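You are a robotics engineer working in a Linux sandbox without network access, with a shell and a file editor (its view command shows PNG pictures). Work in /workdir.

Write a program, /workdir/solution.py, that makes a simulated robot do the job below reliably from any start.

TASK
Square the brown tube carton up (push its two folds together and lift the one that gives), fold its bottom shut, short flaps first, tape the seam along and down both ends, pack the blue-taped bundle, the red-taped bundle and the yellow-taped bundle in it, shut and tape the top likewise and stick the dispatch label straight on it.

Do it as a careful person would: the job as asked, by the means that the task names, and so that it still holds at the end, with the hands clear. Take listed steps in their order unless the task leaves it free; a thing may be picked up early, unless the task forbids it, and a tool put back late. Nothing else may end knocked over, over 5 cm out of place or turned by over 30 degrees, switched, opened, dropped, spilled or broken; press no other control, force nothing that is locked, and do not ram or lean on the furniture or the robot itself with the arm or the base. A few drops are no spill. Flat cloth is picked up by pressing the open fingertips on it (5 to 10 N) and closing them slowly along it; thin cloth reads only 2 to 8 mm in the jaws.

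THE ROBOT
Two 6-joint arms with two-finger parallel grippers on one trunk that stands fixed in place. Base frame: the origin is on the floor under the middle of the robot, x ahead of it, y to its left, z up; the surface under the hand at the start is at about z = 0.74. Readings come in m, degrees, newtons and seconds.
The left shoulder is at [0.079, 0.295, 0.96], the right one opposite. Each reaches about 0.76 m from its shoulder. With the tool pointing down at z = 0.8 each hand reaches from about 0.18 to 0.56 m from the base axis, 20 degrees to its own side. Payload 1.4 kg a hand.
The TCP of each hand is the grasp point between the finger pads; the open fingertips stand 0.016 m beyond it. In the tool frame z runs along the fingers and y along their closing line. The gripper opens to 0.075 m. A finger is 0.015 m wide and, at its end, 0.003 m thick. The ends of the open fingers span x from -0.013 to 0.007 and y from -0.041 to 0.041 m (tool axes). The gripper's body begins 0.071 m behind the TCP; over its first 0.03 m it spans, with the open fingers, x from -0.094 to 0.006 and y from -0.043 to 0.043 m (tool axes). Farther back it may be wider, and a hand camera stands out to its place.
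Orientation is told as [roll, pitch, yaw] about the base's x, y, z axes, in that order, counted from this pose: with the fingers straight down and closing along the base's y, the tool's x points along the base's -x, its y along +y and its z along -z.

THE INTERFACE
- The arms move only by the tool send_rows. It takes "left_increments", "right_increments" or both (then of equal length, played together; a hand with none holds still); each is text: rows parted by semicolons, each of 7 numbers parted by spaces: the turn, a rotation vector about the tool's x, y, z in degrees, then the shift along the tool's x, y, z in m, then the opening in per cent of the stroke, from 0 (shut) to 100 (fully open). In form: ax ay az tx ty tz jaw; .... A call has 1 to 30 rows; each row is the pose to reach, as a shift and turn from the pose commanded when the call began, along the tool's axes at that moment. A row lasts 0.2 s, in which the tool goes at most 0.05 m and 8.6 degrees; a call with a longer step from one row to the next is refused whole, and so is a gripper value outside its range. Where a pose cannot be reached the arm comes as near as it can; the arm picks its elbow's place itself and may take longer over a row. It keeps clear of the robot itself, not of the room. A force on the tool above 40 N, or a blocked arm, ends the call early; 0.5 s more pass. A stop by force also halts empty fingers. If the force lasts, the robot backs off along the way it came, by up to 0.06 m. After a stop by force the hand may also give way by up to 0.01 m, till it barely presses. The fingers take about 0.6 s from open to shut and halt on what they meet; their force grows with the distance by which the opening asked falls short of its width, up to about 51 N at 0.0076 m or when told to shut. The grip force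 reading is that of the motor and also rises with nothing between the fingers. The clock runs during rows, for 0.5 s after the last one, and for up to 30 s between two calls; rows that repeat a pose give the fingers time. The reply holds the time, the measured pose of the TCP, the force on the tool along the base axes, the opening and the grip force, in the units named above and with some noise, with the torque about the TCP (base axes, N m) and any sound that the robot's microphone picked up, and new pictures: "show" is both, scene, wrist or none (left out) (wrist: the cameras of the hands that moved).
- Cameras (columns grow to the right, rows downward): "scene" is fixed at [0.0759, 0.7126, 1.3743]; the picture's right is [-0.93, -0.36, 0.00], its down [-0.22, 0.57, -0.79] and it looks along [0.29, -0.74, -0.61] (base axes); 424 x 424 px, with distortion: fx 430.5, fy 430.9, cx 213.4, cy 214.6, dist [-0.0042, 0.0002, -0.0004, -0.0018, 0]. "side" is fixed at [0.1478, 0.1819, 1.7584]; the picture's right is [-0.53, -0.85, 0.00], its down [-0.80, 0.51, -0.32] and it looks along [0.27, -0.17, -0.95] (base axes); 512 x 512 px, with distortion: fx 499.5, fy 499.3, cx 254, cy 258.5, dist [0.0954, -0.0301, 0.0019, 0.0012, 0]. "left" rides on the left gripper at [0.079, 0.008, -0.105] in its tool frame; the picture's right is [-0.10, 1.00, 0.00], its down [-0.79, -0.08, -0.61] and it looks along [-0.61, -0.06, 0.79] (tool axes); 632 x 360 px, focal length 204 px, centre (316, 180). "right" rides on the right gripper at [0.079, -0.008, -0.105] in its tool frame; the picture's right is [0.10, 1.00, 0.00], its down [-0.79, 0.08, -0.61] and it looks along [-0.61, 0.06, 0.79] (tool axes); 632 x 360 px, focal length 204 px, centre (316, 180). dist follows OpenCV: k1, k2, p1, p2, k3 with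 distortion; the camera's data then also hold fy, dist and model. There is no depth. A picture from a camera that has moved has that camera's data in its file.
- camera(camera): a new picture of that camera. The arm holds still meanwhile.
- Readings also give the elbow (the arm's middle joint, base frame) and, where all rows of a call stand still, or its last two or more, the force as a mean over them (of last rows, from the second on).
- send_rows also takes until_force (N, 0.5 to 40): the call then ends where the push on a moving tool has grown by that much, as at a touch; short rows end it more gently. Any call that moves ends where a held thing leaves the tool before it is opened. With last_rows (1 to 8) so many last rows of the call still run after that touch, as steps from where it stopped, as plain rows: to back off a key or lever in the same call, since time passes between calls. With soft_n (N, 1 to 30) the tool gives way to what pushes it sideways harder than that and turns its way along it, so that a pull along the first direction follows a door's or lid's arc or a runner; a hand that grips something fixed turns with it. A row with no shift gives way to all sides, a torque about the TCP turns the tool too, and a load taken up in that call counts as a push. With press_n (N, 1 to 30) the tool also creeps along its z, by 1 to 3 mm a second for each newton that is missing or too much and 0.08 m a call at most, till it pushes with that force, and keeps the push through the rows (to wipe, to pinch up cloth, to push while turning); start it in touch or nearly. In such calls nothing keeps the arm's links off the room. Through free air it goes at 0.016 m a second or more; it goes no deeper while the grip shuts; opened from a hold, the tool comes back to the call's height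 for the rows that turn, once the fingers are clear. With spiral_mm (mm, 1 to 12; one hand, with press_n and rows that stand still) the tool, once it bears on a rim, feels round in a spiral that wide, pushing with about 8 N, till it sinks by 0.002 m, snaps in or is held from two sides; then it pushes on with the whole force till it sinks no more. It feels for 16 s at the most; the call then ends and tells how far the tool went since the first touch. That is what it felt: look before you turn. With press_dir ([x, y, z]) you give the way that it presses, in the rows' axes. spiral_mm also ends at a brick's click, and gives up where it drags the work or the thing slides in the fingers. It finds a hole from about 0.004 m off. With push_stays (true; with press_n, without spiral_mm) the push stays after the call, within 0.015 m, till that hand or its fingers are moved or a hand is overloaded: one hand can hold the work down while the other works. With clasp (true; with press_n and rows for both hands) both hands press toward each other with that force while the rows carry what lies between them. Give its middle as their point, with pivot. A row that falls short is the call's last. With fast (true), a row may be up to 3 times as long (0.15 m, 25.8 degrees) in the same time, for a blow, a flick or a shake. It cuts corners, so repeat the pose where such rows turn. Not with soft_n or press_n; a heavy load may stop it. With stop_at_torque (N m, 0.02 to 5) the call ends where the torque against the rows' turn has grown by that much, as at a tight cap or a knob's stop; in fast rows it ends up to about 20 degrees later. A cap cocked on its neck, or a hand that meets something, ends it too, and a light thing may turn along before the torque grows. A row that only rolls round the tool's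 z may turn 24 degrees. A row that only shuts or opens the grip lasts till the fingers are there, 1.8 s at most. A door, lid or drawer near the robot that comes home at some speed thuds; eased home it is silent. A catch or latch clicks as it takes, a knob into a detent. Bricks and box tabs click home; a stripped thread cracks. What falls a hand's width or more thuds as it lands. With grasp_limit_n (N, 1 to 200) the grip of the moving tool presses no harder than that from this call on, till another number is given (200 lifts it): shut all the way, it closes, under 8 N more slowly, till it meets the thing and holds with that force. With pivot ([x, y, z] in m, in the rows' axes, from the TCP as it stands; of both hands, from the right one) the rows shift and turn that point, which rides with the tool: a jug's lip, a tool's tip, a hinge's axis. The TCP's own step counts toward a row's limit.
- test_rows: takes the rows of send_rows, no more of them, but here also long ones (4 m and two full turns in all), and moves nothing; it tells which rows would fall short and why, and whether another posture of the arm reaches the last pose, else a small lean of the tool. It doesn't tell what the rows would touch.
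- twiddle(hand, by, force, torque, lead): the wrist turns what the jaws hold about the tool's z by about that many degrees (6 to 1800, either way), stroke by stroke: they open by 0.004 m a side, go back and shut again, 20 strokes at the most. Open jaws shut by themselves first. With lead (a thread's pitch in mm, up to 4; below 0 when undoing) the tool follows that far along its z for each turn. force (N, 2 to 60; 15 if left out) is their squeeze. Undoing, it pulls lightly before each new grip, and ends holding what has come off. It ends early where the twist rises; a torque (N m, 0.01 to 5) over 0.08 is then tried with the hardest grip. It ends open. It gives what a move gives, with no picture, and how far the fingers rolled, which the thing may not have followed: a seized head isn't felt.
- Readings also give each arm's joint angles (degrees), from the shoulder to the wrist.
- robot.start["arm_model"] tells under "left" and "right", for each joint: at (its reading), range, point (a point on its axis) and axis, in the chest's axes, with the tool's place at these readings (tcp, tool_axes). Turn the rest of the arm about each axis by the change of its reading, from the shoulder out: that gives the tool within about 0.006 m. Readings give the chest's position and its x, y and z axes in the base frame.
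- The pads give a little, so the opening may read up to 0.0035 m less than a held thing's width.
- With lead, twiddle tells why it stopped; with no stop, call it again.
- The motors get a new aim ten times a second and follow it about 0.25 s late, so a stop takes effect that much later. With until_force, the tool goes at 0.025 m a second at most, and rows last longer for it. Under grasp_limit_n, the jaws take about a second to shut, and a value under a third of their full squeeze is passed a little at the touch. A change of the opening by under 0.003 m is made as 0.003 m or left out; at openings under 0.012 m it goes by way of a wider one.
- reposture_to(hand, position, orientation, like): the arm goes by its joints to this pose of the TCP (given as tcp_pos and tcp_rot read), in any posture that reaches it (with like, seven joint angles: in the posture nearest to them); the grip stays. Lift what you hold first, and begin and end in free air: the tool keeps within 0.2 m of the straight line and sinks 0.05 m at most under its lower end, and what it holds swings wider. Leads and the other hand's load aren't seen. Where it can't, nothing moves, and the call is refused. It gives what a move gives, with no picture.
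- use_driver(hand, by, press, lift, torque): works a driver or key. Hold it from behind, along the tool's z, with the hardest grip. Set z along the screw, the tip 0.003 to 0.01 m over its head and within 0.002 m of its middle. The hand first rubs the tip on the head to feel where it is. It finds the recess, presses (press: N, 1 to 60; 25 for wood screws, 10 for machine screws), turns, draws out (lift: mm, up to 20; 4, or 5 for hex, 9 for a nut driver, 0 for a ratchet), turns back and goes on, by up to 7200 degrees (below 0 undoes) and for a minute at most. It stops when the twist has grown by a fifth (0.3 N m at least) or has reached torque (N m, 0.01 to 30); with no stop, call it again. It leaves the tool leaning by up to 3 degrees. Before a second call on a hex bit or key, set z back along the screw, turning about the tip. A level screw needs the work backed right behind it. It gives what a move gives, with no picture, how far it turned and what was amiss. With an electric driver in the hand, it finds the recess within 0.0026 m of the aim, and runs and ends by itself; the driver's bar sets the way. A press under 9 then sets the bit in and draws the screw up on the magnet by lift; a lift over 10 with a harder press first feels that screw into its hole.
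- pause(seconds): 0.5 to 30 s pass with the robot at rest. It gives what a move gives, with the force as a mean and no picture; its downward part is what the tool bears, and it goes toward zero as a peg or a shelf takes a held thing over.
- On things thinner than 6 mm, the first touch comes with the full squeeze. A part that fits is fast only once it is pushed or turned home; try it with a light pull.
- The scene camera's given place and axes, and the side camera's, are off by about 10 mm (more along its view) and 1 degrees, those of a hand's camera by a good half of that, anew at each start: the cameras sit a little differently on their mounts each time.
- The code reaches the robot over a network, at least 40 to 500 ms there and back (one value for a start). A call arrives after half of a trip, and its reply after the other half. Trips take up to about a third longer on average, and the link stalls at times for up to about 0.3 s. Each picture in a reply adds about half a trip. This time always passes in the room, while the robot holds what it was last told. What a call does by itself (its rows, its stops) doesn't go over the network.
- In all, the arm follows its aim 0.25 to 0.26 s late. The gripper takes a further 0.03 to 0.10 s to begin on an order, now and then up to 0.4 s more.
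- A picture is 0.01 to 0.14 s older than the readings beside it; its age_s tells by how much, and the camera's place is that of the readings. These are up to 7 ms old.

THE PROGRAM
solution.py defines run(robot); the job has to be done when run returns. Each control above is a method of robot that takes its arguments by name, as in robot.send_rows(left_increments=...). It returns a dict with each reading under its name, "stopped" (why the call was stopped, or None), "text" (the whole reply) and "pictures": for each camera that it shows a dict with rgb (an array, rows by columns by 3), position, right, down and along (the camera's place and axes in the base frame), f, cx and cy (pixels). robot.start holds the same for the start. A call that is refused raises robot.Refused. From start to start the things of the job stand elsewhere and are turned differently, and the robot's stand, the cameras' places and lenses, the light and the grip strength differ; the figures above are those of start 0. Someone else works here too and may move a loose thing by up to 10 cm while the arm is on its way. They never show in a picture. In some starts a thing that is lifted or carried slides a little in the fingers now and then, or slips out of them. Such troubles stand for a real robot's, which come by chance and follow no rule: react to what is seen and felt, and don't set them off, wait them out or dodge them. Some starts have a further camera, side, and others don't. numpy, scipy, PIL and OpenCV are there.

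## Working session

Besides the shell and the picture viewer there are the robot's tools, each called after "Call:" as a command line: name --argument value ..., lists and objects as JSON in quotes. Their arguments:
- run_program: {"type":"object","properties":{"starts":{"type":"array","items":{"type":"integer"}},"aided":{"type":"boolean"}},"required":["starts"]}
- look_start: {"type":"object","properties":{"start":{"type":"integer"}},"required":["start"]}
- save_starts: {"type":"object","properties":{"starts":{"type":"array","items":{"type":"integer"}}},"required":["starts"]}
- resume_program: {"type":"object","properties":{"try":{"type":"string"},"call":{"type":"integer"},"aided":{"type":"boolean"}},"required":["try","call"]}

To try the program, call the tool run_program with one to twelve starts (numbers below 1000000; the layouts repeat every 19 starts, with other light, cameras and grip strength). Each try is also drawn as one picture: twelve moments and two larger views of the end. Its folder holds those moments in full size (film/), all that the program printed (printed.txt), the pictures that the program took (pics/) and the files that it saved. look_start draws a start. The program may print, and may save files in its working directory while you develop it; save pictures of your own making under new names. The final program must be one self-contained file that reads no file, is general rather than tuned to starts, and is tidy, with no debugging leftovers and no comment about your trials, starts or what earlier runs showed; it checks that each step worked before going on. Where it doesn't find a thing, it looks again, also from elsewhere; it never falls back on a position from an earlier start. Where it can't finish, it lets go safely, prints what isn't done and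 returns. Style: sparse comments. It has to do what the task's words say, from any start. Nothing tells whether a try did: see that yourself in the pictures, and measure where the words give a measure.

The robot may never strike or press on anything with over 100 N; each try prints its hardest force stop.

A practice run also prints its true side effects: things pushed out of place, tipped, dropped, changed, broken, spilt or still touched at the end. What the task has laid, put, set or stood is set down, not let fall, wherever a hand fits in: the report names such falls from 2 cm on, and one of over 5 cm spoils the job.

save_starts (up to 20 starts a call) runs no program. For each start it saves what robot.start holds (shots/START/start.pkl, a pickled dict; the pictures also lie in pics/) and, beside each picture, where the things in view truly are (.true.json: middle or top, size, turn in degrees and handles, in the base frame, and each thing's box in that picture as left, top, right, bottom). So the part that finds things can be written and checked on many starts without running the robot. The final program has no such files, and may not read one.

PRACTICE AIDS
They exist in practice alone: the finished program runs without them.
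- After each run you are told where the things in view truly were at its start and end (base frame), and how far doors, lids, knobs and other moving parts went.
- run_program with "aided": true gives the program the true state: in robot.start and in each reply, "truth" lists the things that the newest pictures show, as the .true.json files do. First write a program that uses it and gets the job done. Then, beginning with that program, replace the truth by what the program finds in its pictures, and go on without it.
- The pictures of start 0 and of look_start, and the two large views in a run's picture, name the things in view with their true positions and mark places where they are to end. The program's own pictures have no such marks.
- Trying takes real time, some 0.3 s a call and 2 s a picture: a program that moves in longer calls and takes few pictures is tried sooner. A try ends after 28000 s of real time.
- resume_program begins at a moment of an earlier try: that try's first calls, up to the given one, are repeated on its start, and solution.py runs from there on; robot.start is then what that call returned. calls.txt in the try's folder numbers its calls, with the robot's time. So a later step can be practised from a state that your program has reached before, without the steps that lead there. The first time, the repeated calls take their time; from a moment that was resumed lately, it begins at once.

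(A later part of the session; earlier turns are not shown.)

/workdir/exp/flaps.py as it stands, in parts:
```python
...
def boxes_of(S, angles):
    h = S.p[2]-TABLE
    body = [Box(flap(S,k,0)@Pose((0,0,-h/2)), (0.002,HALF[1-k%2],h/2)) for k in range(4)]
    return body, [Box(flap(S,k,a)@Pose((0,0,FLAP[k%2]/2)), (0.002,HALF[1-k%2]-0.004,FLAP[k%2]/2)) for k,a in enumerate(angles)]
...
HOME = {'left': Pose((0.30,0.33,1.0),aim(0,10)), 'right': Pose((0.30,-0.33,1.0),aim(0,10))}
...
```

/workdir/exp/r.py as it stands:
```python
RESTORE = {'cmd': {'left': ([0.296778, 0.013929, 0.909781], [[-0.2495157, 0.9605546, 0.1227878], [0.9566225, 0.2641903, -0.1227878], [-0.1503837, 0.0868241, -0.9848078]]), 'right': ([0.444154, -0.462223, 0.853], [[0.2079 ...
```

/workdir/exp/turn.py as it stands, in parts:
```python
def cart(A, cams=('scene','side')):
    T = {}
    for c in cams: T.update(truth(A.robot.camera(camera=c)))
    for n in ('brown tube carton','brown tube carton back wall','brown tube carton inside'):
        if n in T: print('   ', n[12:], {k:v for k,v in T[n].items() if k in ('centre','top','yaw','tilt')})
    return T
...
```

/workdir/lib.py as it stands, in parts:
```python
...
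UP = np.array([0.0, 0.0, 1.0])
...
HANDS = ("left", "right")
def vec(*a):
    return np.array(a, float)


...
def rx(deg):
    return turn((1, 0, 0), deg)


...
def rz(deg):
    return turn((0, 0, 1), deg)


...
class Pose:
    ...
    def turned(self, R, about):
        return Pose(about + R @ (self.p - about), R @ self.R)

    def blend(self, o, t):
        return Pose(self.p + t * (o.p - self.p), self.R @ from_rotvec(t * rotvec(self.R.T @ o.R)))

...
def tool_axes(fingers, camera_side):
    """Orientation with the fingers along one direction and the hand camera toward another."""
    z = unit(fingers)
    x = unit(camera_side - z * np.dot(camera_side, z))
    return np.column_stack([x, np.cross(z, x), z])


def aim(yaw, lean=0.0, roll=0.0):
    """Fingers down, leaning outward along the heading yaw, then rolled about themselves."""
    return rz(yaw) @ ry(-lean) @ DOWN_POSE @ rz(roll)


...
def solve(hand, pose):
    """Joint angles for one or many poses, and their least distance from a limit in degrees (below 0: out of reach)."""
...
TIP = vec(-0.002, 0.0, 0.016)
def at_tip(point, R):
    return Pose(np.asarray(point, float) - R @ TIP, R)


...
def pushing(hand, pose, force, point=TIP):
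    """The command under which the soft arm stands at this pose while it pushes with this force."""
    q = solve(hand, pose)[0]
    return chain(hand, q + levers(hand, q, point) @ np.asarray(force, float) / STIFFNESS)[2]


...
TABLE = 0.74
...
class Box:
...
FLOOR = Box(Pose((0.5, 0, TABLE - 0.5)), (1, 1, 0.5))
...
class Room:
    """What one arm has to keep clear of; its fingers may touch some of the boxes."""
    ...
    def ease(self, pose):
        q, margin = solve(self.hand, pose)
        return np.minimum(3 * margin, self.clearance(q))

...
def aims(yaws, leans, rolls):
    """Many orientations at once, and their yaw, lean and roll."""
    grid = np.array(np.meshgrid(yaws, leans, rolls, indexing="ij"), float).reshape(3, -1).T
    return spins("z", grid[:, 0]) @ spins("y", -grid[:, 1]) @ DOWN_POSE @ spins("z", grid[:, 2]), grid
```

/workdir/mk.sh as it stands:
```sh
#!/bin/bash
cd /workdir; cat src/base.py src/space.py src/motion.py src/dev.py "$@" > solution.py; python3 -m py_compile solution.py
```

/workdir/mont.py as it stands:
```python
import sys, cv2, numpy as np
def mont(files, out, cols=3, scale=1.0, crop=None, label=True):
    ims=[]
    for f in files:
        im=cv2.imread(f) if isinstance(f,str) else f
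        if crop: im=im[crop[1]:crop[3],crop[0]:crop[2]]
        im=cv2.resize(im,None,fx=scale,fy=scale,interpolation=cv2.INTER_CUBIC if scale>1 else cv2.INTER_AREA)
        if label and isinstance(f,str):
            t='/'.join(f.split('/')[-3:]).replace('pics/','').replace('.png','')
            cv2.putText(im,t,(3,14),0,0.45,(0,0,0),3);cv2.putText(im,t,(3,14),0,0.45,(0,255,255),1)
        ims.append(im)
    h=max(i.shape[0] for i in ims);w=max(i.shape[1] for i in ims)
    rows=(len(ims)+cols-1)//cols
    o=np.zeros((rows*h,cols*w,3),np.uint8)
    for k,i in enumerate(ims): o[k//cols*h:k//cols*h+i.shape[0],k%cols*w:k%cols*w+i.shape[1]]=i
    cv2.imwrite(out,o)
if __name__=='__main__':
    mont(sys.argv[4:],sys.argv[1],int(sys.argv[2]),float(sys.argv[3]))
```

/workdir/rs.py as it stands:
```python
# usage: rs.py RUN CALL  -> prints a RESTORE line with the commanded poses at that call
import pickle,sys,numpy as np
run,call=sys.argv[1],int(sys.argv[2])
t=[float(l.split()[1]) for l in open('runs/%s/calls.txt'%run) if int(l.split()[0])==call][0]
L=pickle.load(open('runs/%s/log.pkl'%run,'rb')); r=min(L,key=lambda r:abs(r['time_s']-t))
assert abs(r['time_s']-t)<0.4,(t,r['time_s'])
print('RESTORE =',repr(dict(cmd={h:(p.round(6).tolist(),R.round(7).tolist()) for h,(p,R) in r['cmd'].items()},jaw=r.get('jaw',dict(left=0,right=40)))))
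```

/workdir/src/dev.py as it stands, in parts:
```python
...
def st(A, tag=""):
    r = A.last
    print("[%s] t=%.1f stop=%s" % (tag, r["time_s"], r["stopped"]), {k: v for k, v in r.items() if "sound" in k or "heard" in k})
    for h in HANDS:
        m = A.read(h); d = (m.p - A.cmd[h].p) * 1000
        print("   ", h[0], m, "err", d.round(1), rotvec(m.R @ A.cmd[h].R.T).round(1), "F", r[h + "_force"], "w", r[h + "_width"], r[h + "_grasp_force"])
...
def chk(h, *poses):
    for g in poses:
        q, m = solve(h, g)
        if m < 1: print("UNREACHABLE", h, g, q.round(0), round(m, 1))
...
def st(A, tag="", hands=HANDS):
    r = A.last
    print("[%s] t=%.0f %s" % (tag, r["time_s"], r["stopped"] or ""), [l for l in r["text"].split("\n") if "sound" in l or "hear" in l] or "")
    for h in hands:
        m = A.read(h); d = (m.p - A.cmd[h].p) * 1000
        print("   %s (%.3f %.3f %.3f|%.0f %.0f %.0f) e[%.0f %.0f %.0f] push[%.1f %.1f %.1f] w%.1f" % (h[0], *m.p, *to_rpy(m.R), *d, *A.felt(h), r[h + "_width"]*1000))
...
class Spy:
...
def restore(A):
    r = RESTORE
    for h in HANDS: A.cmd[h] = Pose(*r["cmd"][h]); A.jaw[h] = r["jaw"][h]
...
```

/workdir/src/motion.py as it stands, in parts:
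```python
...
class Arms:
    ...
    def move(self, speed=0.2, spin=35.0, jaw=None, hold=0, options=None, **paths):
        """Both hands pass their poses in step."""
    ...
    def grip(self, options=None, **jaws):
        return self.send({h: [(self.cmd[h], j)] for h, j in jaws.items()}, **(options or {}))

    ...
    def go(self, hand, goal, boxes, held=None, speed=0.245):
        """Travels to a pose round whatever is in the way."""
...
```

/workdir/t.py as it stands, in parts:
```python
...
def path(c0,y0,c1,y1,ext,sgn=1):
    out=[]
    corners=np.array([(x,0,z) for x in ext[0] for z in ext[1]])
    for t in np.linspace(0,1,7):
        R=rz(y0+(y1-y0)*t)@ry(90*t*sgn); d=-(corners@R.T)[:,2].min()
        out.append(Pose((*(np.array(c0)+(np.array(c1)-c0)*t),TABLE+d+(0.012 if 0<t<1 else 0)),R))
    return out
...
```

Call:
resume_program --try "069_start5" --call 250 --aided true

```text
start 5: the program ran to its end; ended at 474 s after 35 calls; force stops 0; side effects: tube carton back top is still touched; picture: runs/073_start5/film.png
truly, at the start (base frame, m): brown tube carton middle [0.46, -0.09, 0.742], turned -90.0 degrees; blue-taped bundle middle [0.435, 0.068, 0.758], turned 86.0 degrees; brown tube carton inside top [0.415, -0.09, 0.823], turned -90.0 degrees; red-taped bundle middle [0.426, 0.141, 0.758], turned -94.0 degrees; yellow-taped bundle middle [0.574, 0.281, 0.758], turned -51.0 degrees; dispatch label middle [0.685, -0.3, 0.815], turned -90.0 degrees; brown tube carton front bottom flap middle [0.369, -0.09, 0.742], turned to 0.0 degrees (shut 90.0, open 0.0); brown tube carton left bottom flap middle [0.373, -0.05, 0.748], turned to 0.0 degrees (shut 90.0, open 0.0); brown tube carton back bottom flap middle [0.369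, -0.25, 0.751], turned to 0.0 degrees (shut 90.0, open 0.0); brown tube carton left wall middle [0.46, -0.05, 0.748], turned to 2.0 degrees (shut 90.0, open 0.0); brown tube carton back wall middle [0.46, -0.25, 0.751], turned to 178.0 degrees (shut 90.0, open 0.0); brown tube carton front top flap middle [0.551, -0.09, 0.742], turned to 0.0 degrees (shut 90.0, open 0.0); brown tube carton left top flap middle [0.547, -0.05, 0.748], turned to 0.0 degrees (shut 90.0, open 0.0); brown tube carton back top flap middle [0.551, -0.25, 0.751], turned to 0.0 degrees (shut 90.0, open 0.0); leaflet middle [0.0, 0.799, 0.873], turned 0.0 degrees
truly, at the end (base frame, m): brown tube carton middle [0.476, 0.106, 0.752], turned 1.0 degrees; blue-taped bundle middle [0.37, 0.31, 0.758], turned 90.0 degrees; brown tube carton inside top [0.477, 0.046, 0.823], turned 1.0 degrees; red-taped bundle middle [0.368, 0.38, 0.758], turned -90.0 degrees; yellow-taped bundle middle [0.58, 0.308, 0.758], turned -66.0 degrees; dispatch label middle [0.685, -0.3, 0.815], turned -90.0 degrees; brown tube carton left wall middle [0.351, 0.087, 0.832], turned to 91.9 degrees (shut 90.0, open 0.0); brown tube carton front top flap middle [0.474, 0.196, 0.77], turned to -0.4 degrees (shut 90.0, open 0.0); brown tube carton left bottom flap middle [0.393, 0.042, 0.824], turned to 89.8 degrees (shut 90.0, open 0.0); brown tube carton left top flap middle [0.349, 0.173, 0.85], turned to -1.0 degrees (shut 90.0, open 0.0); brown tube carton front bottom flap middle [0.477, 0.049, 0.782], turned to 90.0 degrees (shut 90.0, open 0.0); brown tube carton back bottom flap middle [0.472, 0.032, 0.862], turned to 90.0 degrees (shut 90.0, open 0.0); brown tube carton back wall middle [0.471, 0.073, 0.912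], turned to 88.1 degrees (shut 90.0, open 0.0); brown tube carton back top flap middle [0.469, 0.163, 0.931], turned to 0.0 degrees (shut 90.0, open 0.0); brown tube carton right bottom flap middle [0.555, 0.046, 0.821], turned to 89.7 degrees (shut 90.0, open 0.0); brown tube carton right wall middle [0.595, 0.092, 0.832], turned to 91.9 degrees (shut 90.0, open 0.0)
truly, parts that move: brown tube carton front bottom flap turns from 90 (shut) to 0 (open) degrees: 0 at the start, 0 to 90.2 on the way, 90 at the end; brown tube carton left bottom flap turns from 90 (shut) to 0 (open) degrees: 0 at the start, 0 to 89.9 on the way, 89.8 at the end; brown tube carton back bottom flap turns from 90 (shut) to 0 (open) degrees: 0 at the start, 0 to 90.2 on the way, 90 at the end; brown tube carton left wall turns from 90 (shut) to 0 (open) degrees: 2 at the start, 2 to 92 on the way, 91.9 at the end; brown tube carton back wall turns from 90 (shut) to 0 (open) degrees: 178 at the start, 88 to 178 on the way, 88.1 at the end; brown tube carton front top flap turns from 90 (shut) to 0 (open) degrees: 0 at the start, -1.9 to 9.1 on the way, -0.4 at the end; brown tube carton left top flap turns from 90 (shut) to 0 (open) degrees: 0 at the start, -1.1 to 0.1 on the way, -1 at the end; brown tube carton back top flap turns from 90 (shut) to 0 (open) degrees: 0 at the start, 0 to 12.9 on the way, 0 at the end
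[clasp] t=438  
   l (0.501 0.043 0.869|80 -18 -176) e[22 22 -3] push[-1.4 -7.3 -0.9] w0.0
   r (0.413 -0.133 0.874|-72 -36 124) e[-3 -16 -13] push[6.3 6.6 -2.3] w59.7
    arton {'centre': [0.426, -0.123, 0.871], 'yaw': -27.0, 'tilt': 90}
    arton back wall {'centre': [0.495, 0.025, 0.872]}
    arton inside {'top': [0.463, -0.051, 0.916], 'yaw': -27.0}
[half] t=442  
   l (0.448 0.052 0.952|48 -55 -148) e[-0 2 -3] push[-0.1 -0.2 -0.2] w0.0
   r (0.416 -0.104 0.956|-20 -67 98) e[-1 1 -0] push[-0.8 -1.3 0.4] w59.7
    arton {'centre': [0.404, -0.102, 0.871], 'yaw': -33.0, 'tilt': 90}
    arton back wall {'centre': [0.487, 0.039, 0.871]}
    arton inside {'top': [0.448, -0.033, 0.916], 'yaw': -33.0}
[end] t=446  
   l (0.426 0.068 0.936|-42 -66 -56) e[6 -11 34] push[-1.3 0.7 -6.1] w0.0
   r (0.435 -0.076 0.947|73 -53 26) e[12 5 49] push[-2.1 2.4 -7.2] w59.1
    arton back wall {'centre': [0.495, 0.052, 0.87]}
    arton inside {'top': [0.456, -0.02, 0.915], 'yaw': -33.0}
    arton back wall {'centre': [0.494, 0.032, 0.878]}
    arton inside {'top': [0.455, -0.041, 0.921], 'yaw': -33.0}
[clasp] t=462  
   l (0.410 0.096 0.868|71 -31 -147) e[6 17 -8] push[3.9 -8.4 -2.0] w0.0
   r (0.417 -0.102 0.868|-71 -30 144) e[13 -23 -9] push[1.1 7.9 -0.9] w59.7
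    arton {'centre': [0.429, -0.038, 0.742], 'yaw': -2.0, 'tilt': 0}
    arton back wall {'centre': [0.423, -0.038, 0.906]}
[half] t=466  
   l (0.413 0.079 0.908|26 -61 -116) e[-1 -0 1] push[-0.4 0.6 1.0] w0.0
   r (0.413 -0.078 0.908|-25 -62 115) e[-1 1 1] push[-0.5 -1.1 0.8] w59.7
    arton {'centre': [0.454, 0.05, 0.767], 'yaw': -3.0, 'tilt': 31}
    arton back wall {'centre': [0.444, -0.033, 0.908]}
    arton inside {'top': [0.449, -0.03, 0.815], 'yaw': -3.0}
[end] t=469  
   l (0.424 0.076 0.851|-60 -50 -42) e[1 -3 17] push[0.9 -1.0 -2.2] w0.0
   r (0.422 -0.078 0.844|60 -49 41) e[-1 2 10] push[0.7 0.6 -1.5] w59.7
    arton {'centre': [0.464, 0.105, 0.785], 'yaw': -7.0, 'tilt': 60}
    arton back wall {'centre': [0.441, -0.034, 0.867]}
    arton inside {'top': [0.453, 0.013, 0.787], 'yaw': -7.0}
    arton {'centre': [0.476, 0.106, 0.752], 'yaw': 1.0, 'tilt': 12}
    arton back wall {'centre': [0.471, 0.073, 0.912]}
    arton inside {'top': [0.477, 0.046, 0.823], 'yaw': 1.0}
```

```bash
cd /workdir; python3 mont.py v/a.png 4 0.7 $(ls runs/073_start5/pics/*side.png)
```

```text
(no output)
```

View /workdir/v/a.png

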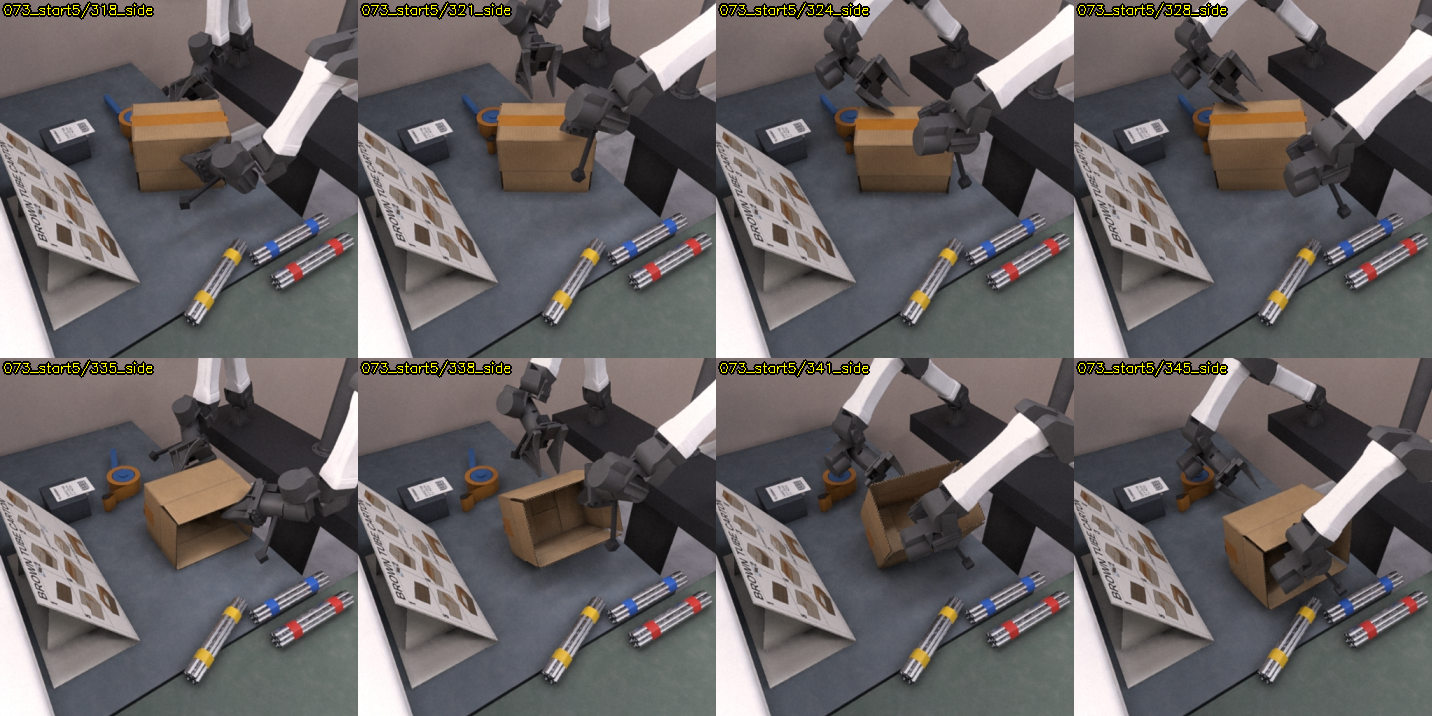

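```bash
cd /workdir
cat > exp/x.py <<'E'
def run(robot):
    robot = Spy(robot); A = Arms(robot); restore(A)
    S = Pose((0.463,-0.049,0.922), rz(153)); body, fl = boxes_of(S,[90]*4); obs=body+fl
    A.go('left', HOME['left'], obs)
    def at(h, B, R, out=0, f=0, z=0):
        s = 1 if h=='left' else -1
        g = at_tip(B@vec(0,s*(0.0836+out),z), R); chk(h,g)
        return pushing(h, g, -s*f*B.R[:,1])
    B = Pose((0.463,-0.049,0.90), rz(-27)); E = Pose((0.44,-0.13,0.90))
    rel = dict(left=rx(-50)@aim(0), right=rx(55)@aim(90))
    rel['left'] = aim(-75,50)
    A.grip(left=0, right=90)
    for h in HANDS: A.go(h, at(h,B,B.R@rel[h],0.035), obs)
    A.move(**{h:[at(h,B,B.R@rel[h],0.008)] for h in HANDS}, speed=0.08); A.move(**{h:[at(h,B,B.R@rel[h],0,3)] for h in HANDS}, speed=0.03); st(A,'clasp')
    A.move(**{h:[at(h,B.blend(E,t),B.blend(E,t).R@rel[h],0,3) for t in (0.33,0.66,1)] for h in HANDS}, speed=0.06); st(A,'moved'); cart(A)
    A.move(left=at('left',E,rel['left'],0.03), right=at('right',E,rel['right'],0.003), speed=0.05); A.go('left', Pose((0.3,0.4,1.0),aim(0,10)), [Box(E,(0.125,0.085,0.03))])
    piv = vec(E.p[0],E.p[1]+0.0836,TABLE)
    for ths in ((3,6,10),(15,20,25),(30,35,40,45,50)):
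        A.move(right=[at('right',E.turned(rx(-t),piv),rx(-0.3*t)@rel['right'],-0.002) for t in ths], speed=0.05); st(A,'t%d'%ths[-1],['right']); cart(A)
    robot.pause(seconds=1); cart(A)
E
./mk.sh exp/r.py exp/flaps.py exp/turn.py exp/x.py; python3 - <<'E'
import sys; sys.path.insert(0,'/workdir')
from lib import *
B = Pose((0.463,-0.049,0.90), rz(-27)); E = Pose((0.44,-0.13,0.90))
rel = dict(left=aim(-75,50), right=rx(55)@aim(90))
for P in (B,E):
  for h,s in (('left',1),('right',-1)):
    print(h, solve(h, at_tip(P@vec(0,s*0.0836,0), P.R@rel[h])))
piv = vec(E.p[0],E.p[1]+0.0836,TABLE)
for t in (20,50): print(solve('right', at_tip(E.turned(rx(-t),piv)@vec(0,-0.0836,0), rx(-0.3*t)@rel['right'])))
E
```

```text
left (array([-19.48649161,  52.34132513,  51.15021478,  67.68225809,
       -49.42140535,  78.44557006]), np.float64(11.611185653524231))
right (array([ 11.89567574,   6.18345459, 128.17816005,   3.7545264 ,
        39.60849973, -35.41095666]), np.float64(46.82183995072205))
left (array([-34.10525758,  26.80497503,  98.17577168,  13.00474411,
       -30.09978085,  29.1045492 ]), np.float64(57.90021915052381))
right (array([  -5.83614549,   30.04938292,   91.32280917,   66.89052156,
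         54.57808639, -100.10427736]), np.float64(17.895722640864506))
(array([  6.18455053,  22.91275986,  87.88409543,  62.13846199,
        48.61786287, -80.62107555]), np.float64(25.8615380090784))
(array([ 25.79847599,  28.22609306,  72.24412335,  59.46849197,
        35.36064829, -57.74743086]), np.float64(28.531508033714772))
```

Call:
resume_program --try "069_start5" --call 250 --aided true

```text
start 5: the program ran to its end; ended at 457 s after 23 calls; force stops 0; side effects: none; picture: runs/074_start5/film.png
truly, at the start (base frame, m): brown tube carton middle [0.46, -0.09, 0.742], turned -90.0 degrees; blue-taped bundle middle [0.435, 0.068, 0.758], turned 86.0 degrees; brown tube carton inside top [0.415, -0.09, 0.823], turned -90.0 degrees; red-taped bundle middle [0.426, 0.141, 0.758], turned -94.0 degrees; yellow-taped bundle middle [0.574, 0.281, 0.758], turned -51.0 degrees; dispatch label middle [0.685, -0.3, 0.815], turned -90.0 degrees; brown tube carton front bottom flap middle [0.369, -0.09, 0.742], turned to 0.0 degrees (shut 90.0, open 0.0); brown tube carton left bottom flap middle [0.373, -0.05, 0.748], turned to 0.0 degrees (shut 90.0, open 0.0); brown tube carton back bottom flap middle [0.369, -0.25, 0.751], turned to 0.0 degrees (shut 90.0, open 0.0); brown tube carton left wall middle [0.46, -0.05, 0.748], turned to 2.0 degrees (shut 90.0, open 0.0); brown tube carton back wall middle [0.46, -0.25, 0.751], turned to 178.0 degrees (shut 90.0, open 0.0); brown tube carton front top flap middle [0.551, -0.09, 0.742], turned to 0.0 degrees (shut 90.0, open 0.0); brown tube carton left top flap middle [0.547, -0.05, 0.748], turned to 0.0 degrees (shut 90.0, open 0.0); brown tube carton back top flap middle [0.551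, -0.25, 0.751], turned to 0.0 degrees (shut 90.0, open 0.0); leaflet middle [0.0, 0.799, 0.873], turned 0.0 degrees
truly, at the end (base frame, m): blue-taped bundle middle [0.37, 0.31, 0.758], turned 90.0 degrees; brown tube carton inside top [0.423, -0.098, 0.916], turned -1.0 degrees; red-taped bundle middle [0.368, 0.38, 0.758], turned -90.0 degrees; yellow-taped bundle middle [0.58, 0.308, 0.758], turned -66.0 degrees; dispatch label middle [0.685, -0.3, 0.815], turned -90.0 degrees; brown tube carton back bottom flap middle [0.418, -0.057, 0.922], turned to 90.1 degrees (shut 90.0, open 0.0); brown tube carton right bottom flap middle [0.501, -0.1, 0.918], turned to 89.8 degrees (shut 90.0, open 0.0); brown tube carton front bottom flap middle [0.423, -0.139, 0.922], turned to 90.1 degrees (shut 90.0, open 0.0); brown tube carton back wall middle [0.418, -0.016, 0.871], turned to 88.0 degrees (shut 90.0, open 0.0); brown tube carton left bottom flap middle [0.339, -0.096, 0.918], turned to 89.8 degrees (shut 90.0, open 0.0); brown tube carton right wall middle [0.542, -0.099, 0.871], turned to 92.0 degrees (shut 90.0, open 0.0); brown tube carton left wall middle [0.298, -0.097, 0.871], turned to 92.0 degrees (shut 90.0, open 0.0); brown tube carton back top flap middle [0.418, -0.017, 0.78], turned to 0.9 degrees (shut 90.0, open 0.0); brown tube carton right top flap middle [0.542, -0.1, 0.784], turned to 0.0 degrees (shut 90.0, open 0.0); brown tube carton left top flap middle [0.298, -0.097, 0.784], turned to 0.1 degrees (shut 90.0, open 0.0); ball bearing middle [0.145, 0.48, 0.744], turned 180.0 degrees
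truly, parts that move: brown tube carton front bottom flap turns from 90 (shut) to 0 (open) degrees: 0 at the start, 0 to 90.2 on the way, 90.1 at the end; brown tube carton left bottom flap turns from 90 (shut) to 0 (open) degrees: 0 at the start, 0 to 89.9 on the way, 89.8 at the end; brown tube carton back bottom flap turns from 90 (shut) to 0 (open) degrees: 0 at the start, 0 to 90.2 on the way, 90.1 at the end; brown tube carton left wall turns from 90 (shut) to 0 (open) degrees: 2 at the start, 2 to 92 on the way, 92 at the end; brown tube carton back wall turns from 90 (shut) to 0 (open) degrees: 178 at the start, 88 to 178 on the way, 88 at the end; brown tube carton front top flap turns from 90 (shut) to 0 (open) degrees: 0 at the start, 0 to 0 on the way, 0 at the end; brown tube carton left top flap turns from 90 (shut) to 0 (open) degrees: 0 at the start, 0 to 0.1 on the way, 0.1 at the end; brown tube carton back top flap turns from 90 (shut) to 0 (open) degrees: 0 at the start, 0 to 1.3 on the way, 0.9 at the end
[clasp] t=436  
   l (0.504 0.040 0.909|-0 -51 -101) e[10 15 -4] push[-1.3 -2.8 -0.8] w0.0
   r (0.418 -0.137 0.908|-0 -55 64) e[-5 -9 -8] push[2.0 3.1 -1.0] w67.7
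[moved] t=439  
   l (0.438 -0.030 0.906|-0 -49 -75) e[5 16 -11] push[0.7 -4.4 -1.0] w0.0
   r (0.438 -0.227 0.907|1 -55 89) e[-1 -10 -5] push[0.2 2.7 0.5] w67.7
    arton back wall {'centre': [0.42, -0.048, 0.871]}
    arton inside {'top': [0.424, -0.13, 0.916], 'yaw': -1.0}
[t10] t=446  
   r (0.439 -0.195 0.931|1 -52 89) e[-1 0 -3] push[-0.3 -0.8 0.8] w67.7
    arton back wall {'centre': [0.419, -0.02, 0.871]}
    arton inside {'top': [0.423, -0.102, 0.916], 'yaw': -1.0}
[t25] t=449  
   r (0.438 -0.142 0.960|1 -48 89) e[-3 -1 -4] push[0.2 -0.5 0.2] w67.7
    arton back wall {'centre': [0.418, -0.016, 0.871]}
    arton inside {'top': [0.423, -0.098, 0.916], 'yaw': -1.0}
[t50] t=454  
   r (0.440 -0.042 0.981|-0 -40 90) e[-0 -0 0] push[-0.2 -0.4 0.4] w67.7
    arton back wall {'centre': [0.418, -0.016, 0.871]}
    arton inside {'top': [0.423, -0.098, 0.916], 'yaw': -1.0}
    arton back wall {'centre': [0.418, -0.016, 0.871]}
    arton inside {'top': [0.423, -0.098, 0.916], 'yaw': -1.0}
```

```bash
cd /workdir; python3 mont.py v/a.png 5 0.7 $(ls runs/074_start5/pics/*side.png)
```

```text
(no output)
```

View /workdir/v/a.png

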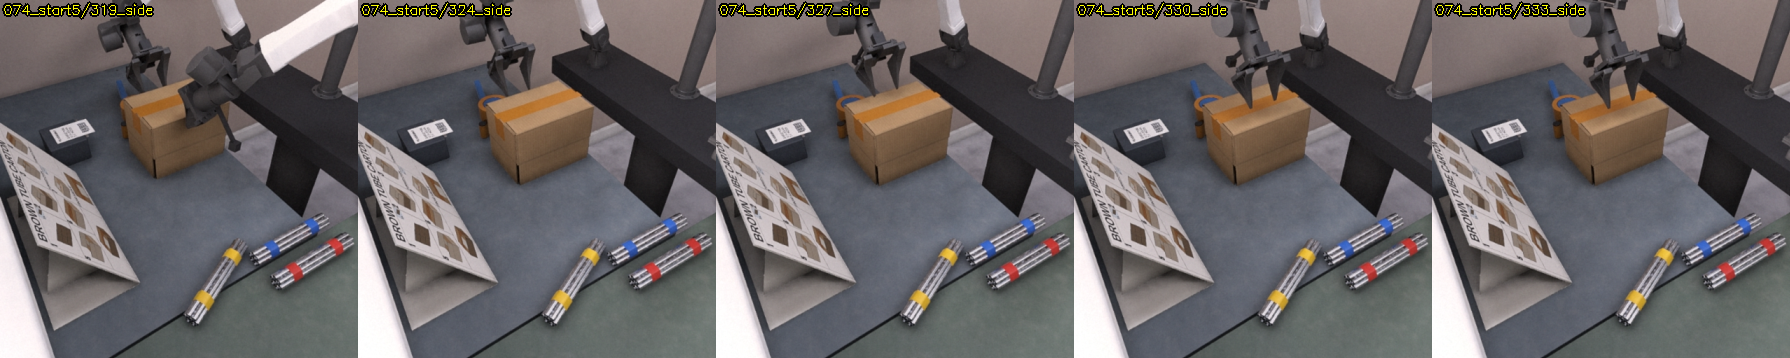

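```bash
cd /workdir; cat exp/stand.py; grep -n send_rows runs/074_start5/calls.txt | tail -14; cat > t.py <<'E'
from lib import *
R,grid = aims(range(-120,-19,10), range(30,91,5), range(-120,121,15))
def box(y0,th,x=0.43):
    P = Pose((x,y0,TABLE), rx(-th)); return P, Box(P@Pose((0,-0.0836,0.091)),(0.1235,0.0836,0.091))
for x in (0.40,0.44):
  y0=-0.046
  for bL in (0.035,0.045,0.055):
    e=np.full(len(R),99.)
    for th in (0,20):
        P,B = box(y0,th,x); p=P@vec(0,0,bL)
        e=np.minimum(e, Room('left',[FLOOR],[B]).ease(Pose(p-R@TIP,R)))
    print('stop',x,bL,[(round(e[i]),*grid[i]) for i in np.argsort(-e)[:4]])
  for th in (45,60,70,78):
    P,B = box(y0,th,x); p=P@vec(0,0,0.165)
    e=Room('left',[FLOOR],[B]).ease(Pose(p-R@TIP,R))
    print('catch',x,th,[(round(e[i]),*grid[i]) for i in np.argsort(-e)[:4]])
E
python3 t.py | sed 's/np.float64//g'
```

```text
CORN = np.array([(a*0.124,b*0.131,c*0.084) for a in (1,-1) for b in (1,-1) for c in (1,-1)])
def stand(A, yaw1):
    r = A.read('right'); A.move(right=r.moved(0,-0.08,0.04), speed=0.1)
    T = tr(A, ('left','scene'))
    c = T['brown tube carton']; th = T['brown tube carton left wall']['now']
    K = Pose(c['centre'], rz(c['yaw'])) @ Pose((0.16*math.cos(math.radians(th)),0,0.0018+0.16*math.sin(math.radians(th))-0.08))
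    head, bend = 33, 20
    f = vec(-math.sin(math.radians(head)), math.cos(math.radians(head)), 0)
    G = at_tip((0.035,-0.1305+0.035,0.0818), tool_axes(f, np.cross(f,UP)))
    hinge = vec(0,-0.0505,0.0818)
    def carried(t, tilt, lift):
        R = rz(c['yaw'] + (yaw1-c['yaw'])*t) @ rx(-tilt)
        p = K.p + t*(vec(0.40,0.0,0)-K.p); p[2] = 0.74 + lift - (CORN@R.T)[:,2].min()
        return Pose(p,R)
    first = K@G.turned(rx(-bend), hinge)
    path = [carried(t, 20+60*t, 0.04)@G for t in np.linspace(0,1,7)]
    chk('right', first, *path)
    pre = first.moved(0,0,-0.012)@Pose((0,0,-0.05)); chk('right',pre)
    A.swing(right=pre.moved(0,-0.03,0.06)); A.grip(right=70); A.move(right=pre, speed=0.1); A.move(right=first.moved(0,0,-0.012), speed=0.05)
    A.move(right=first, jaw=dict(right=0), hold=3)
    for part in (path[:1],path[1:4],path[4:]):
        A.move(right=[pushing('right',P,(0,0,1)) for P in part], speed=0.08, spin=25)
    E = carried(1,90,0); pivot = E@vec(0,0.131,-0.082)
    arc = [E.turned(turn(E.R[:,0], 90-a), pivot) @ G.turned(rx(a-80), hinge) for a in (70,80,90)]; chk('right',*arc)
    A.move(right=arc[0], speed=0.05)
    A.move(right=arc[1:], speed=0.05)
    A.grip(right=60); A.move(right=arc[-1]@Pose((0,0,-0.07)), speed=0.06)

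def frame(T):
    c = T['brown tube carton']; w = [t['now'] if 'back' not in n else 180-t['now'] for n,t in T.items() if n.endswith('wall') and 'now' in t]; th = math.radians(w[0])
    C = Pose(c['centre'], rz(c['yaw']))
    return Pose(C@vec(0.08*math.cos(th),0,0) + rz(c['yaw'])@vec(0,0.0018+0.08*math.sin(th),0.0505), rz(c['yaw']+180))
248:248 417.1 s send_rows
250:250 420.2 s send_rows
251:251 422.9 s send_rows
252:252 424.1 s send_rows
253:253 427.8 s send_rows
254:254 433.2 s send_rows
255:255 434.3 s send_rows
256:256 436.1 s send_rows
257:257 438.6 s send_rows
260:260 441.0 s send_rows
261:261 444.1 s send_rows
262:262 446.1 s send_rows
265:265 449.2 s send_rows
268:268 453.6 s send_rows
stop 0.4 0.035 [(29, (-70.0), (65.0), (-75.0)), (29, (-80.0), (65.0), (-75.0)), (27, (-80.0), (60.0), (-90.0)), (25, (-70.0), (60.0), (-90.0))]
stop 0.4 0.045 [(33, (-80.0), (65.0), (-90.0)), (33, (-90.0), (65.0), (-90.0)), (33, (-70.0), (65.0), (-90.0)), (31, (-80.0), (65.0), (-75.0))]
stop 0.4 0.055 [(37, (-80.0), (70.0), (-75.0)), (37, (-70.0), (70.0), (-75.0)), (35, (-80.0), (65.0), (-90.0)), (35, (-90.0), (65.0), (-90.0))]
catch 0.4 45 [(69, (-80.0), (70.0), (-120.0)), (69, (-80.0), (70.0), (-105.0)), (69, (-80.0), (65.0), (-120.0)), (68, (-80.0), (70.0), (-90.0))]
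catch 0.4 60 [(67, (-80.0), (70.0), (-75.0)), (67, (-80.0), (65.0), (-90.0)), (67, (-90.0), (65.0), (-90.0)), (66, (-80.0), (60.0), (-105.0))]
catch 0.4 70 [(54, (-80.0), (55.0), (-75.0)), (54, (-80.0), (50.0), (-120.0)), (53, (-80.0), (55.0), (-90.0)), (53, (-90.0), (55.0), (-90.0))]
catch 0.4 78 [(32, (-80.0), (45.0), (-75.0)), (32, (-90.0), (40.0), (-120.0)), (32, (-80.0), (45.0), (-90.0)), (32, (-70.0), (45.0), (-90.0))]
stop 0.44 0.035 [(29, (-70.0), (65.0), (-75.0)), (29, (-80.0), (65.0), (-75.0)), (27, (-80.0), (60.0), (-90.0)), (25, (-70.0), (60.0), (-90.0))]
stop 0.44 0.045 [(33, (-90.0), (65.0), (-90.0)), (33, (-80.0), (65.0), (-90.0)), (33, (-70.0), (65.0), (-90.0)), (31, (-80.0), (65.0), (-75.0))]
stop 0.44 0.055 [(37, (-80.0), (70.0), (-75.0)), (37, (-70.0), (70.0), (-75.0)), (35, (-80.0), (65.0), (-90.0)), (35, (-90.0), (65.0), (-90.0))]
catch 0.44 45 [(69, (-80.0), (70.0), (-120.0)), (69, (-80.0), (70.0), (-105.0)), (69, (-80.0), (65.0), (-120.0)), (68, (-80.0), (70.0), (-90.0))]
catch 0.44 60 [(67, (-80.0), (70.0), (-75.0)), (67, (-80.0), (65.0), (-90.0)), (67, (-90.0), (65.0), (-90.0)), (66, (-80.0), (60.0), (-105.0))]
catch 0.44 70 [(54, (-80.0), (55.0), (-75.0)), (54, (-80.0), (50.0), (-120.0)), (53, (-90.0), (55.0), (-90.0)), (53, (-80.0), (55.0), (-90.0))]
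catch 0.44 78 [(32, (-80.0), (45.0), (-75.0)), (32, (-90.0), (40.0), (-120.0)), (32, (-90.0), (45.0), (-90.0)), (32, (-80.0), (45.0), (-90.0))]
```

```bash
cd /workdir; python3 rs.py 074_start5 260 > exp/r.py; cat > exp/x.py <<'E'
def run(robot):
    robot = Spy(robot); A = Arms(robot); restore(A)
    P = lambda th: Pose((0.43,-0.046,TABLE), rx(-th))
    B = [Box(P(0)@Pose((0,-0.0836,0.091)),(0.1235,0.0836,0.091))]
    RL = aim(-80,65,-90); RR = aim(90,55)
    L = lambda th,b,out=0: at_tip(P(th)@vec(0,out,b), RL)
    R = lambda th,b=0.155: at_tip(P(th)@vec(0,-0.167,b), rx(-0.3*th)@RR)
    A.go('left', L(0,0.045,0.03), B); A.move(left=L(0,0.045,0.003), right=R(0), speed=0.05)
    A.move(left=[L(t,0.045) for t in (0,5,10,15,20)], right=[R(t) for t in (0,5,10,15,20)], speed=0.05); st(A,'20'); cart(A)
    A.move(left=[L(20,0.045,0.02), L(45,0.15)], speed=0.12); cart(A)
    A.move(right=[R(t) for t in (25,30,35,40,45)], speed=0.05); st(A,'45'); cart(A)
    A.move(left=[L(t,0.15) for t in (55,65)], speed=0.06); cart(A)
    A.move(left=[L(t,0.155) for t in (72,80)], speed=0.06); cart(A)
    A.move(left=L(82,0.24), speed=0.05); st(A,'out'); cart(A)
E
./mk.sh exp/r.py exp/flaps.py exp/turn.py exp/x.py
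```

```text
(no output)
```

Call:
resume_program --try "074_start5" --call 260 --aided true

```text
start 5: the program ran to its end; ended at 465 s after 20 calls; force stops 0; side effects: none; picture: runs/075_start5/film.png
truly, at the start (base frame, m): brown tube carton middle [0.46, -0.09, 0.742], turned -90.0 degrees; blue-taped bundle middle [0.435, 0.068, 0.758], turned 86.0 degrees; brown tube carton inside top [0.415, -0.09, 0.823], turned -90.0 degrees; red-taped bundle middle [0.426, 0.141, 0.758], turned -94.0 degrees; yellow-taped bundle middle [0.574, 0.281, 0.758], turned -51.0 degrees; dispatch label middle [0.685, -0.3, 0.815], turned -90.0 degrees; brown tube carton front bottom flap middle [0.369, -0.09, 0.742], turned to 0.0 degrees (shut 90.0, open 0.0); brown tube carton left bottom flap middle [0.373, -0.05, 0.748], turned to 0.0 degrees (shut 90.0, open 0.0); brown tube carton back bottom flap middle [0.369, -0.25, 0.751], turned to 0.0 degrees (shut 90.0, open 0.0); brown tube carton left wall middle [0.46, -0.05, 0.748], turned to 2.0 degrees (shut 90.0, open 0.0); brown tube carton back wall middle [0.46, -0.25, 0.751], turned to 178.0 degrees (shut 90.0, open 0.0); brown tube carton front top flap middle [0.551, -0.09, 0.742], turned to 0.0 degrees (shut 90.0, open 0.0); brown tube carton left top flap middle [0.547, -0.05, 0.748], turned to 0.0 degrees (shut 90.0, open 0.0); brown tube carton back top flap middle [0.551, -0.25, 0.751], turned to 0.0 degrees (shut 90.0, open 0.0); leaflet middle [0.0, 0.799, 0.873], turned 0.0 degrees
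truly, at the end (base frame, m): brown tube carton middle [0.426, 0.069, 0.905], turned 0.0 degrees; blue-taped bundle middle [0.37, 0.31, 0.758], turned 90.0 degrees; brown tube carton inside top [0.426, 0.114, 0.824], turned 0.0 degrees; red-taped bundle middle [0.368, 0.38, 0.758], turned -90.0 degrees; yellow-taped bundle middle [0.58, 0.309, 0.758], turned -67.0 degrees; dispatch label middle [0.685, -0.3, 0.815], turned -90.0 degrees; brown tube carton back bottom flap middle [0.42, 0.12, 0.782], turned to 90.0 degrees (shut 90.0, open 0.0); brown tube carton front top flap middle [0.425, -0.022, 0.905], turned to 0.8 degrees (shut 90.0, open 0.0); brown tube carton front bottom flap middle [0.426, 0.12, 0.865], turned to 90.1 degrees (shut 90.0, open 0.0); brown tube carton left bottom flap middle [0.342, 0.116, 0.822], turned to 89.8 degrees (shut 90.0, open 0.0); brown tube carton right bottom flap middle [0.504, 0.116, 0.825], turned to 89.8 degrees (shut 90.0, open 0.0); brown tube carton back wall middle [0.42, 0.069, 0.742], turned to 88.0 degrees (shut 90.0, open 0.0); brown tube carton left wall middle [0.301, 0.07, 0.824], turned to 92.0 degrees (shut 90.0, open 0.0); brown tube carton right wall middle [0.545, 0.069, 0.823], turned to 92.0 degrees (shut 90.0, open 0.0); brown tube carton right top flap middle [0.544, -0.019, 0.824], turned to 0.0 degrees (shut 90.0, open 0.0); brown tube carton left top flap middle [0.301, -0.018, 0.824], turned to 0.1 degrees (shut 90.0, open 0.0)
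truly, parts that move: brown tube carton front bottom flap turns from 90 (shut) to 0 (open) degrees: 0 at the start, 0 to 90.2 on the way, 90.1 at the end; brown tube carton left bottom flap turns from 90 (shut) to 0 (open) degrees: 0 at the start, 0 to 89.9 on the way, 89.8 at the end; brown tube carton back bottom flap turns from 90 (shut) to 0 (open) degrees: 0 at the start, 0 to 90.2 on the way, 90 at the end; brown tube carton left wall turns from 90 (shut) to 0 (open) degrees: 2 at the start, 2 to 92 on the way, 92 at the end; brown tube carton back wall turns from 90 (shut) to 0 (open) degrees: 178 at the start, 88 to 178 on the way, 88 at the end; brown tube carton front top flap turns from 90 (shut) to 0 (open) degrees: 0 at the start, 0 to 0.8 on the way, 0.8 at the end; brown tube carton left top flap turns from 90 (shut) to 0 (open) degrees: 0 at the start, 0 to 0.1 on the way, 0.1 at the end; brown tube carton back top flap turns from 90 (shut) to 0 (open) degrees: 0 at the start, 0 to 1.3 on the way, 1.3 at the end
[20] t=450  
   l (0.427 -0.017 0.789|-64 -0 10) e[2 -0 -0] push[0.0 0.1 1.0] w0.0
   r (0.429 -0.165 0.949|1 -49 89) e[-1 -1 -3] push[0.1 0.1 0.2] w67.7
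    arton {'centre': [0.423, -0.157, 0.924], 'yaw': -1.0, 'tilt': 112}
    arton back wall {'centre': [0.42, -0.006, 0.862]}
    arton inside {'top': [0.425, -0.065, 0.934], 'yaw': -1.0}
    arton {'centre': [0.423, -0.157, 0.924], 'yaw': -1.0, 'tilt': 112}
    arton back wall {'centre': [0.42, -0.006, 0.862]}
    arton inside {'top': [0.425, -0.065, 0.934], 'yaw': -1.0}
[45] t=456  
   l (0.424 0.073 0.851|-65 -0 10) e[-2 -1 -2] push[-0.8 1.7 0.6] w0.0
   r (0.428 -0.068 0.980|0 -42 90) e[-2 -1 1] push[0.2 0.1 -0.2] w67.7
    arton {'centre': [0.425, -0.076, 0.949], 'yaw': -1.0, 'tilt': 136}
    arton back wall {'centre': [0.42, 0.038, 0.832]}
    arton inside {'top': [0.426, 0.013, 0.921], 'yaw': -1.0}
    arton {'centre': [0.426, -0.011, 0.945], 'yaw': -1.0, 'tilt': 154}
    arton back wall {'centre': [0.421, 0.061, 0.798]}
    arton inside {'top': [0.426, 0.065, 0.891], 'yaw': -1.0}
    arton {'centre': [0.426, 0.034, 0.929], 'yaw': 0.0, 'tilt': 167}
    arton back wall {'centre': [0.42, 0.071, 0.77]}
    arton inside {'top': [0.426, 0.096, 0.86], 'yaw': 0.0}
[out] t=464  
   l (0.426 0.205 0.782|-65 -0 10) e[0 -1 2] push[-0.1 0.3 0.3] w0.0
   r (0.428 -0.067 0.980|0 -42 90) e[-2 -1 1] push[0.2 0.0 -0.2] w67.7
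    arton {'centre': [0.426, 0.069, 0.905], 'yaw': 0.0, 'tilt': 180}
    arton back wall {'centre': [0.42, 0.069, 0.742]}
    arton inside {'top': [0.426, 0.114, 0.824], 'yaw': 0.0}
```

```bash
cd /workdir; python3 mont.py v/a.png 6 0.6 $(ls runs/075_start5/pics/*side.png)
```

```text
(no output)
```

View /workdir/v/a.png

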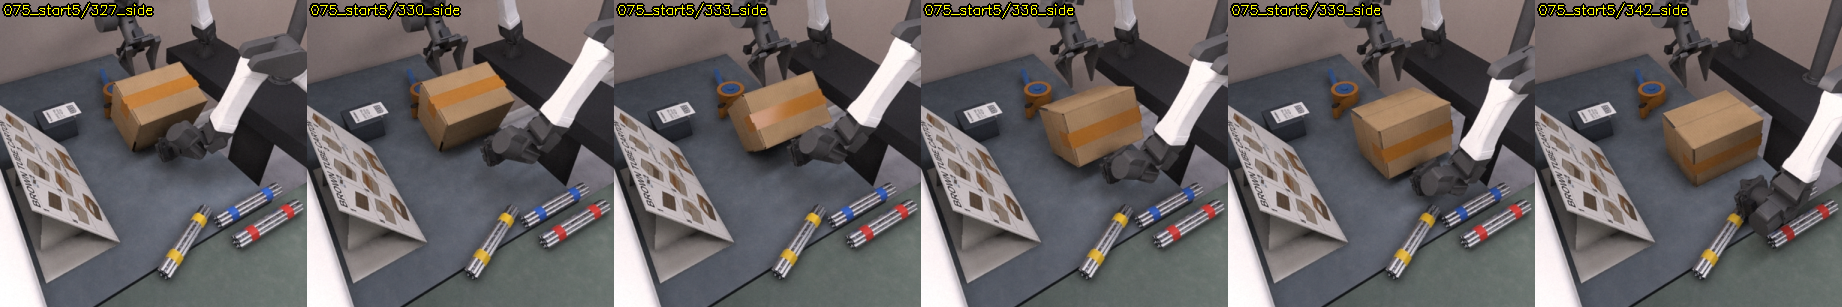

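```bash
cd /workdir
cat > t.py <<'E'
from lib import *
import itertools
CORN = np.array([(a*0.124,b,c*0.084) for a in (1,-1) for b in (0.057,-0.131) for c in (1,-1)])
hinge = vec(0,-0.0505,0.0818)
for x in (0.39,0.43):
  K = Pose((x,0.069,0.8235))
  res=[]
  for head,cam,yaw1,u,bend in itertools.product((-20,-35,-50,-60),(1,-1),(-90,90),(-0.07,-0.035,0,0.035),(0,10,20)):
    f = vec(-math.sin(math.radians(head)), math.cos(math.radians(head)), 0)
    G = at_tip((u,-0.1305+0.035,0.0818), tool_axes(f, cam*np.cross(f,UP)))
    def carried(t, tilt, lift):
        R = rz(yaw1*t) @ rx(-tilt)
        p = K.p + t*(vec(x-0.01,0.0,0)-K.p); p[2] = 0.74 + lift - (CORN@R.T)[:,2].min()
        return Pose(p,R)
    first = K@G.turned(rx(-bend), hinge)
    path = [first@Pose((0,0,-0.05)),first]+[carried(t*t, bend+(90-bend)*min(1,1.3*t), 0.025)@G for t in np.linspace(0,1,7)]+[carried(1,90,0)@G]
    P = Pose([p.p for p in path],[p.R for p in path])
    e = Room('right',[FLOOR]).ease(P)
    res.append((round(e.min()),head,cam,yaw1,u,bend))
  print(x, sorted(res)[::-1][:12])
E
python3 t.py | sed 's/np.float64//g'
```

```text
0.39 [(78, -35, -1, 90, 0.035, 20), (77, -20, -1, 90, -0.035, 20), (67, -20, -1, 90, 0, 10), (66, -20, -1, 90, 0, 20), (58, -20, -1, 90, -0.035, 10), (55, -35, -1, 90, 0, 20), (54, -20, -1, 90, -0.07, 20), (46, -50, -1, 90, 0.035, 20), (40, -35, -1, 90, 0.035, 10), (36, -60, -1, 90, 0.035, 20), (34, -20, -1, 90, -0.07, 10), (33, -35, -1, 90, -0.035, 20)]
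0.43 [(84, -35, -1, 90, 0.035, 20), (81, -35, -1, 90, 0, 20), (80, -20, -1, 90, -0.07, 20), (77, -20, -1, 90, -0.035, 20), (76, -20, -1, 90, -0.035, 10), (71, -50, -1, 90, 0.035, 20), (60, -20, -1, 90, -0.07, 10), (58, -35, -1, 90, -0.035, 20), (57, -35, -1, 90, 0.035, 10), (55, -60, -1, 90, 0.035, 20), (49, -50, -1, 90, 0, 20), (42, -35, -1, 90, 0, 10)]
```

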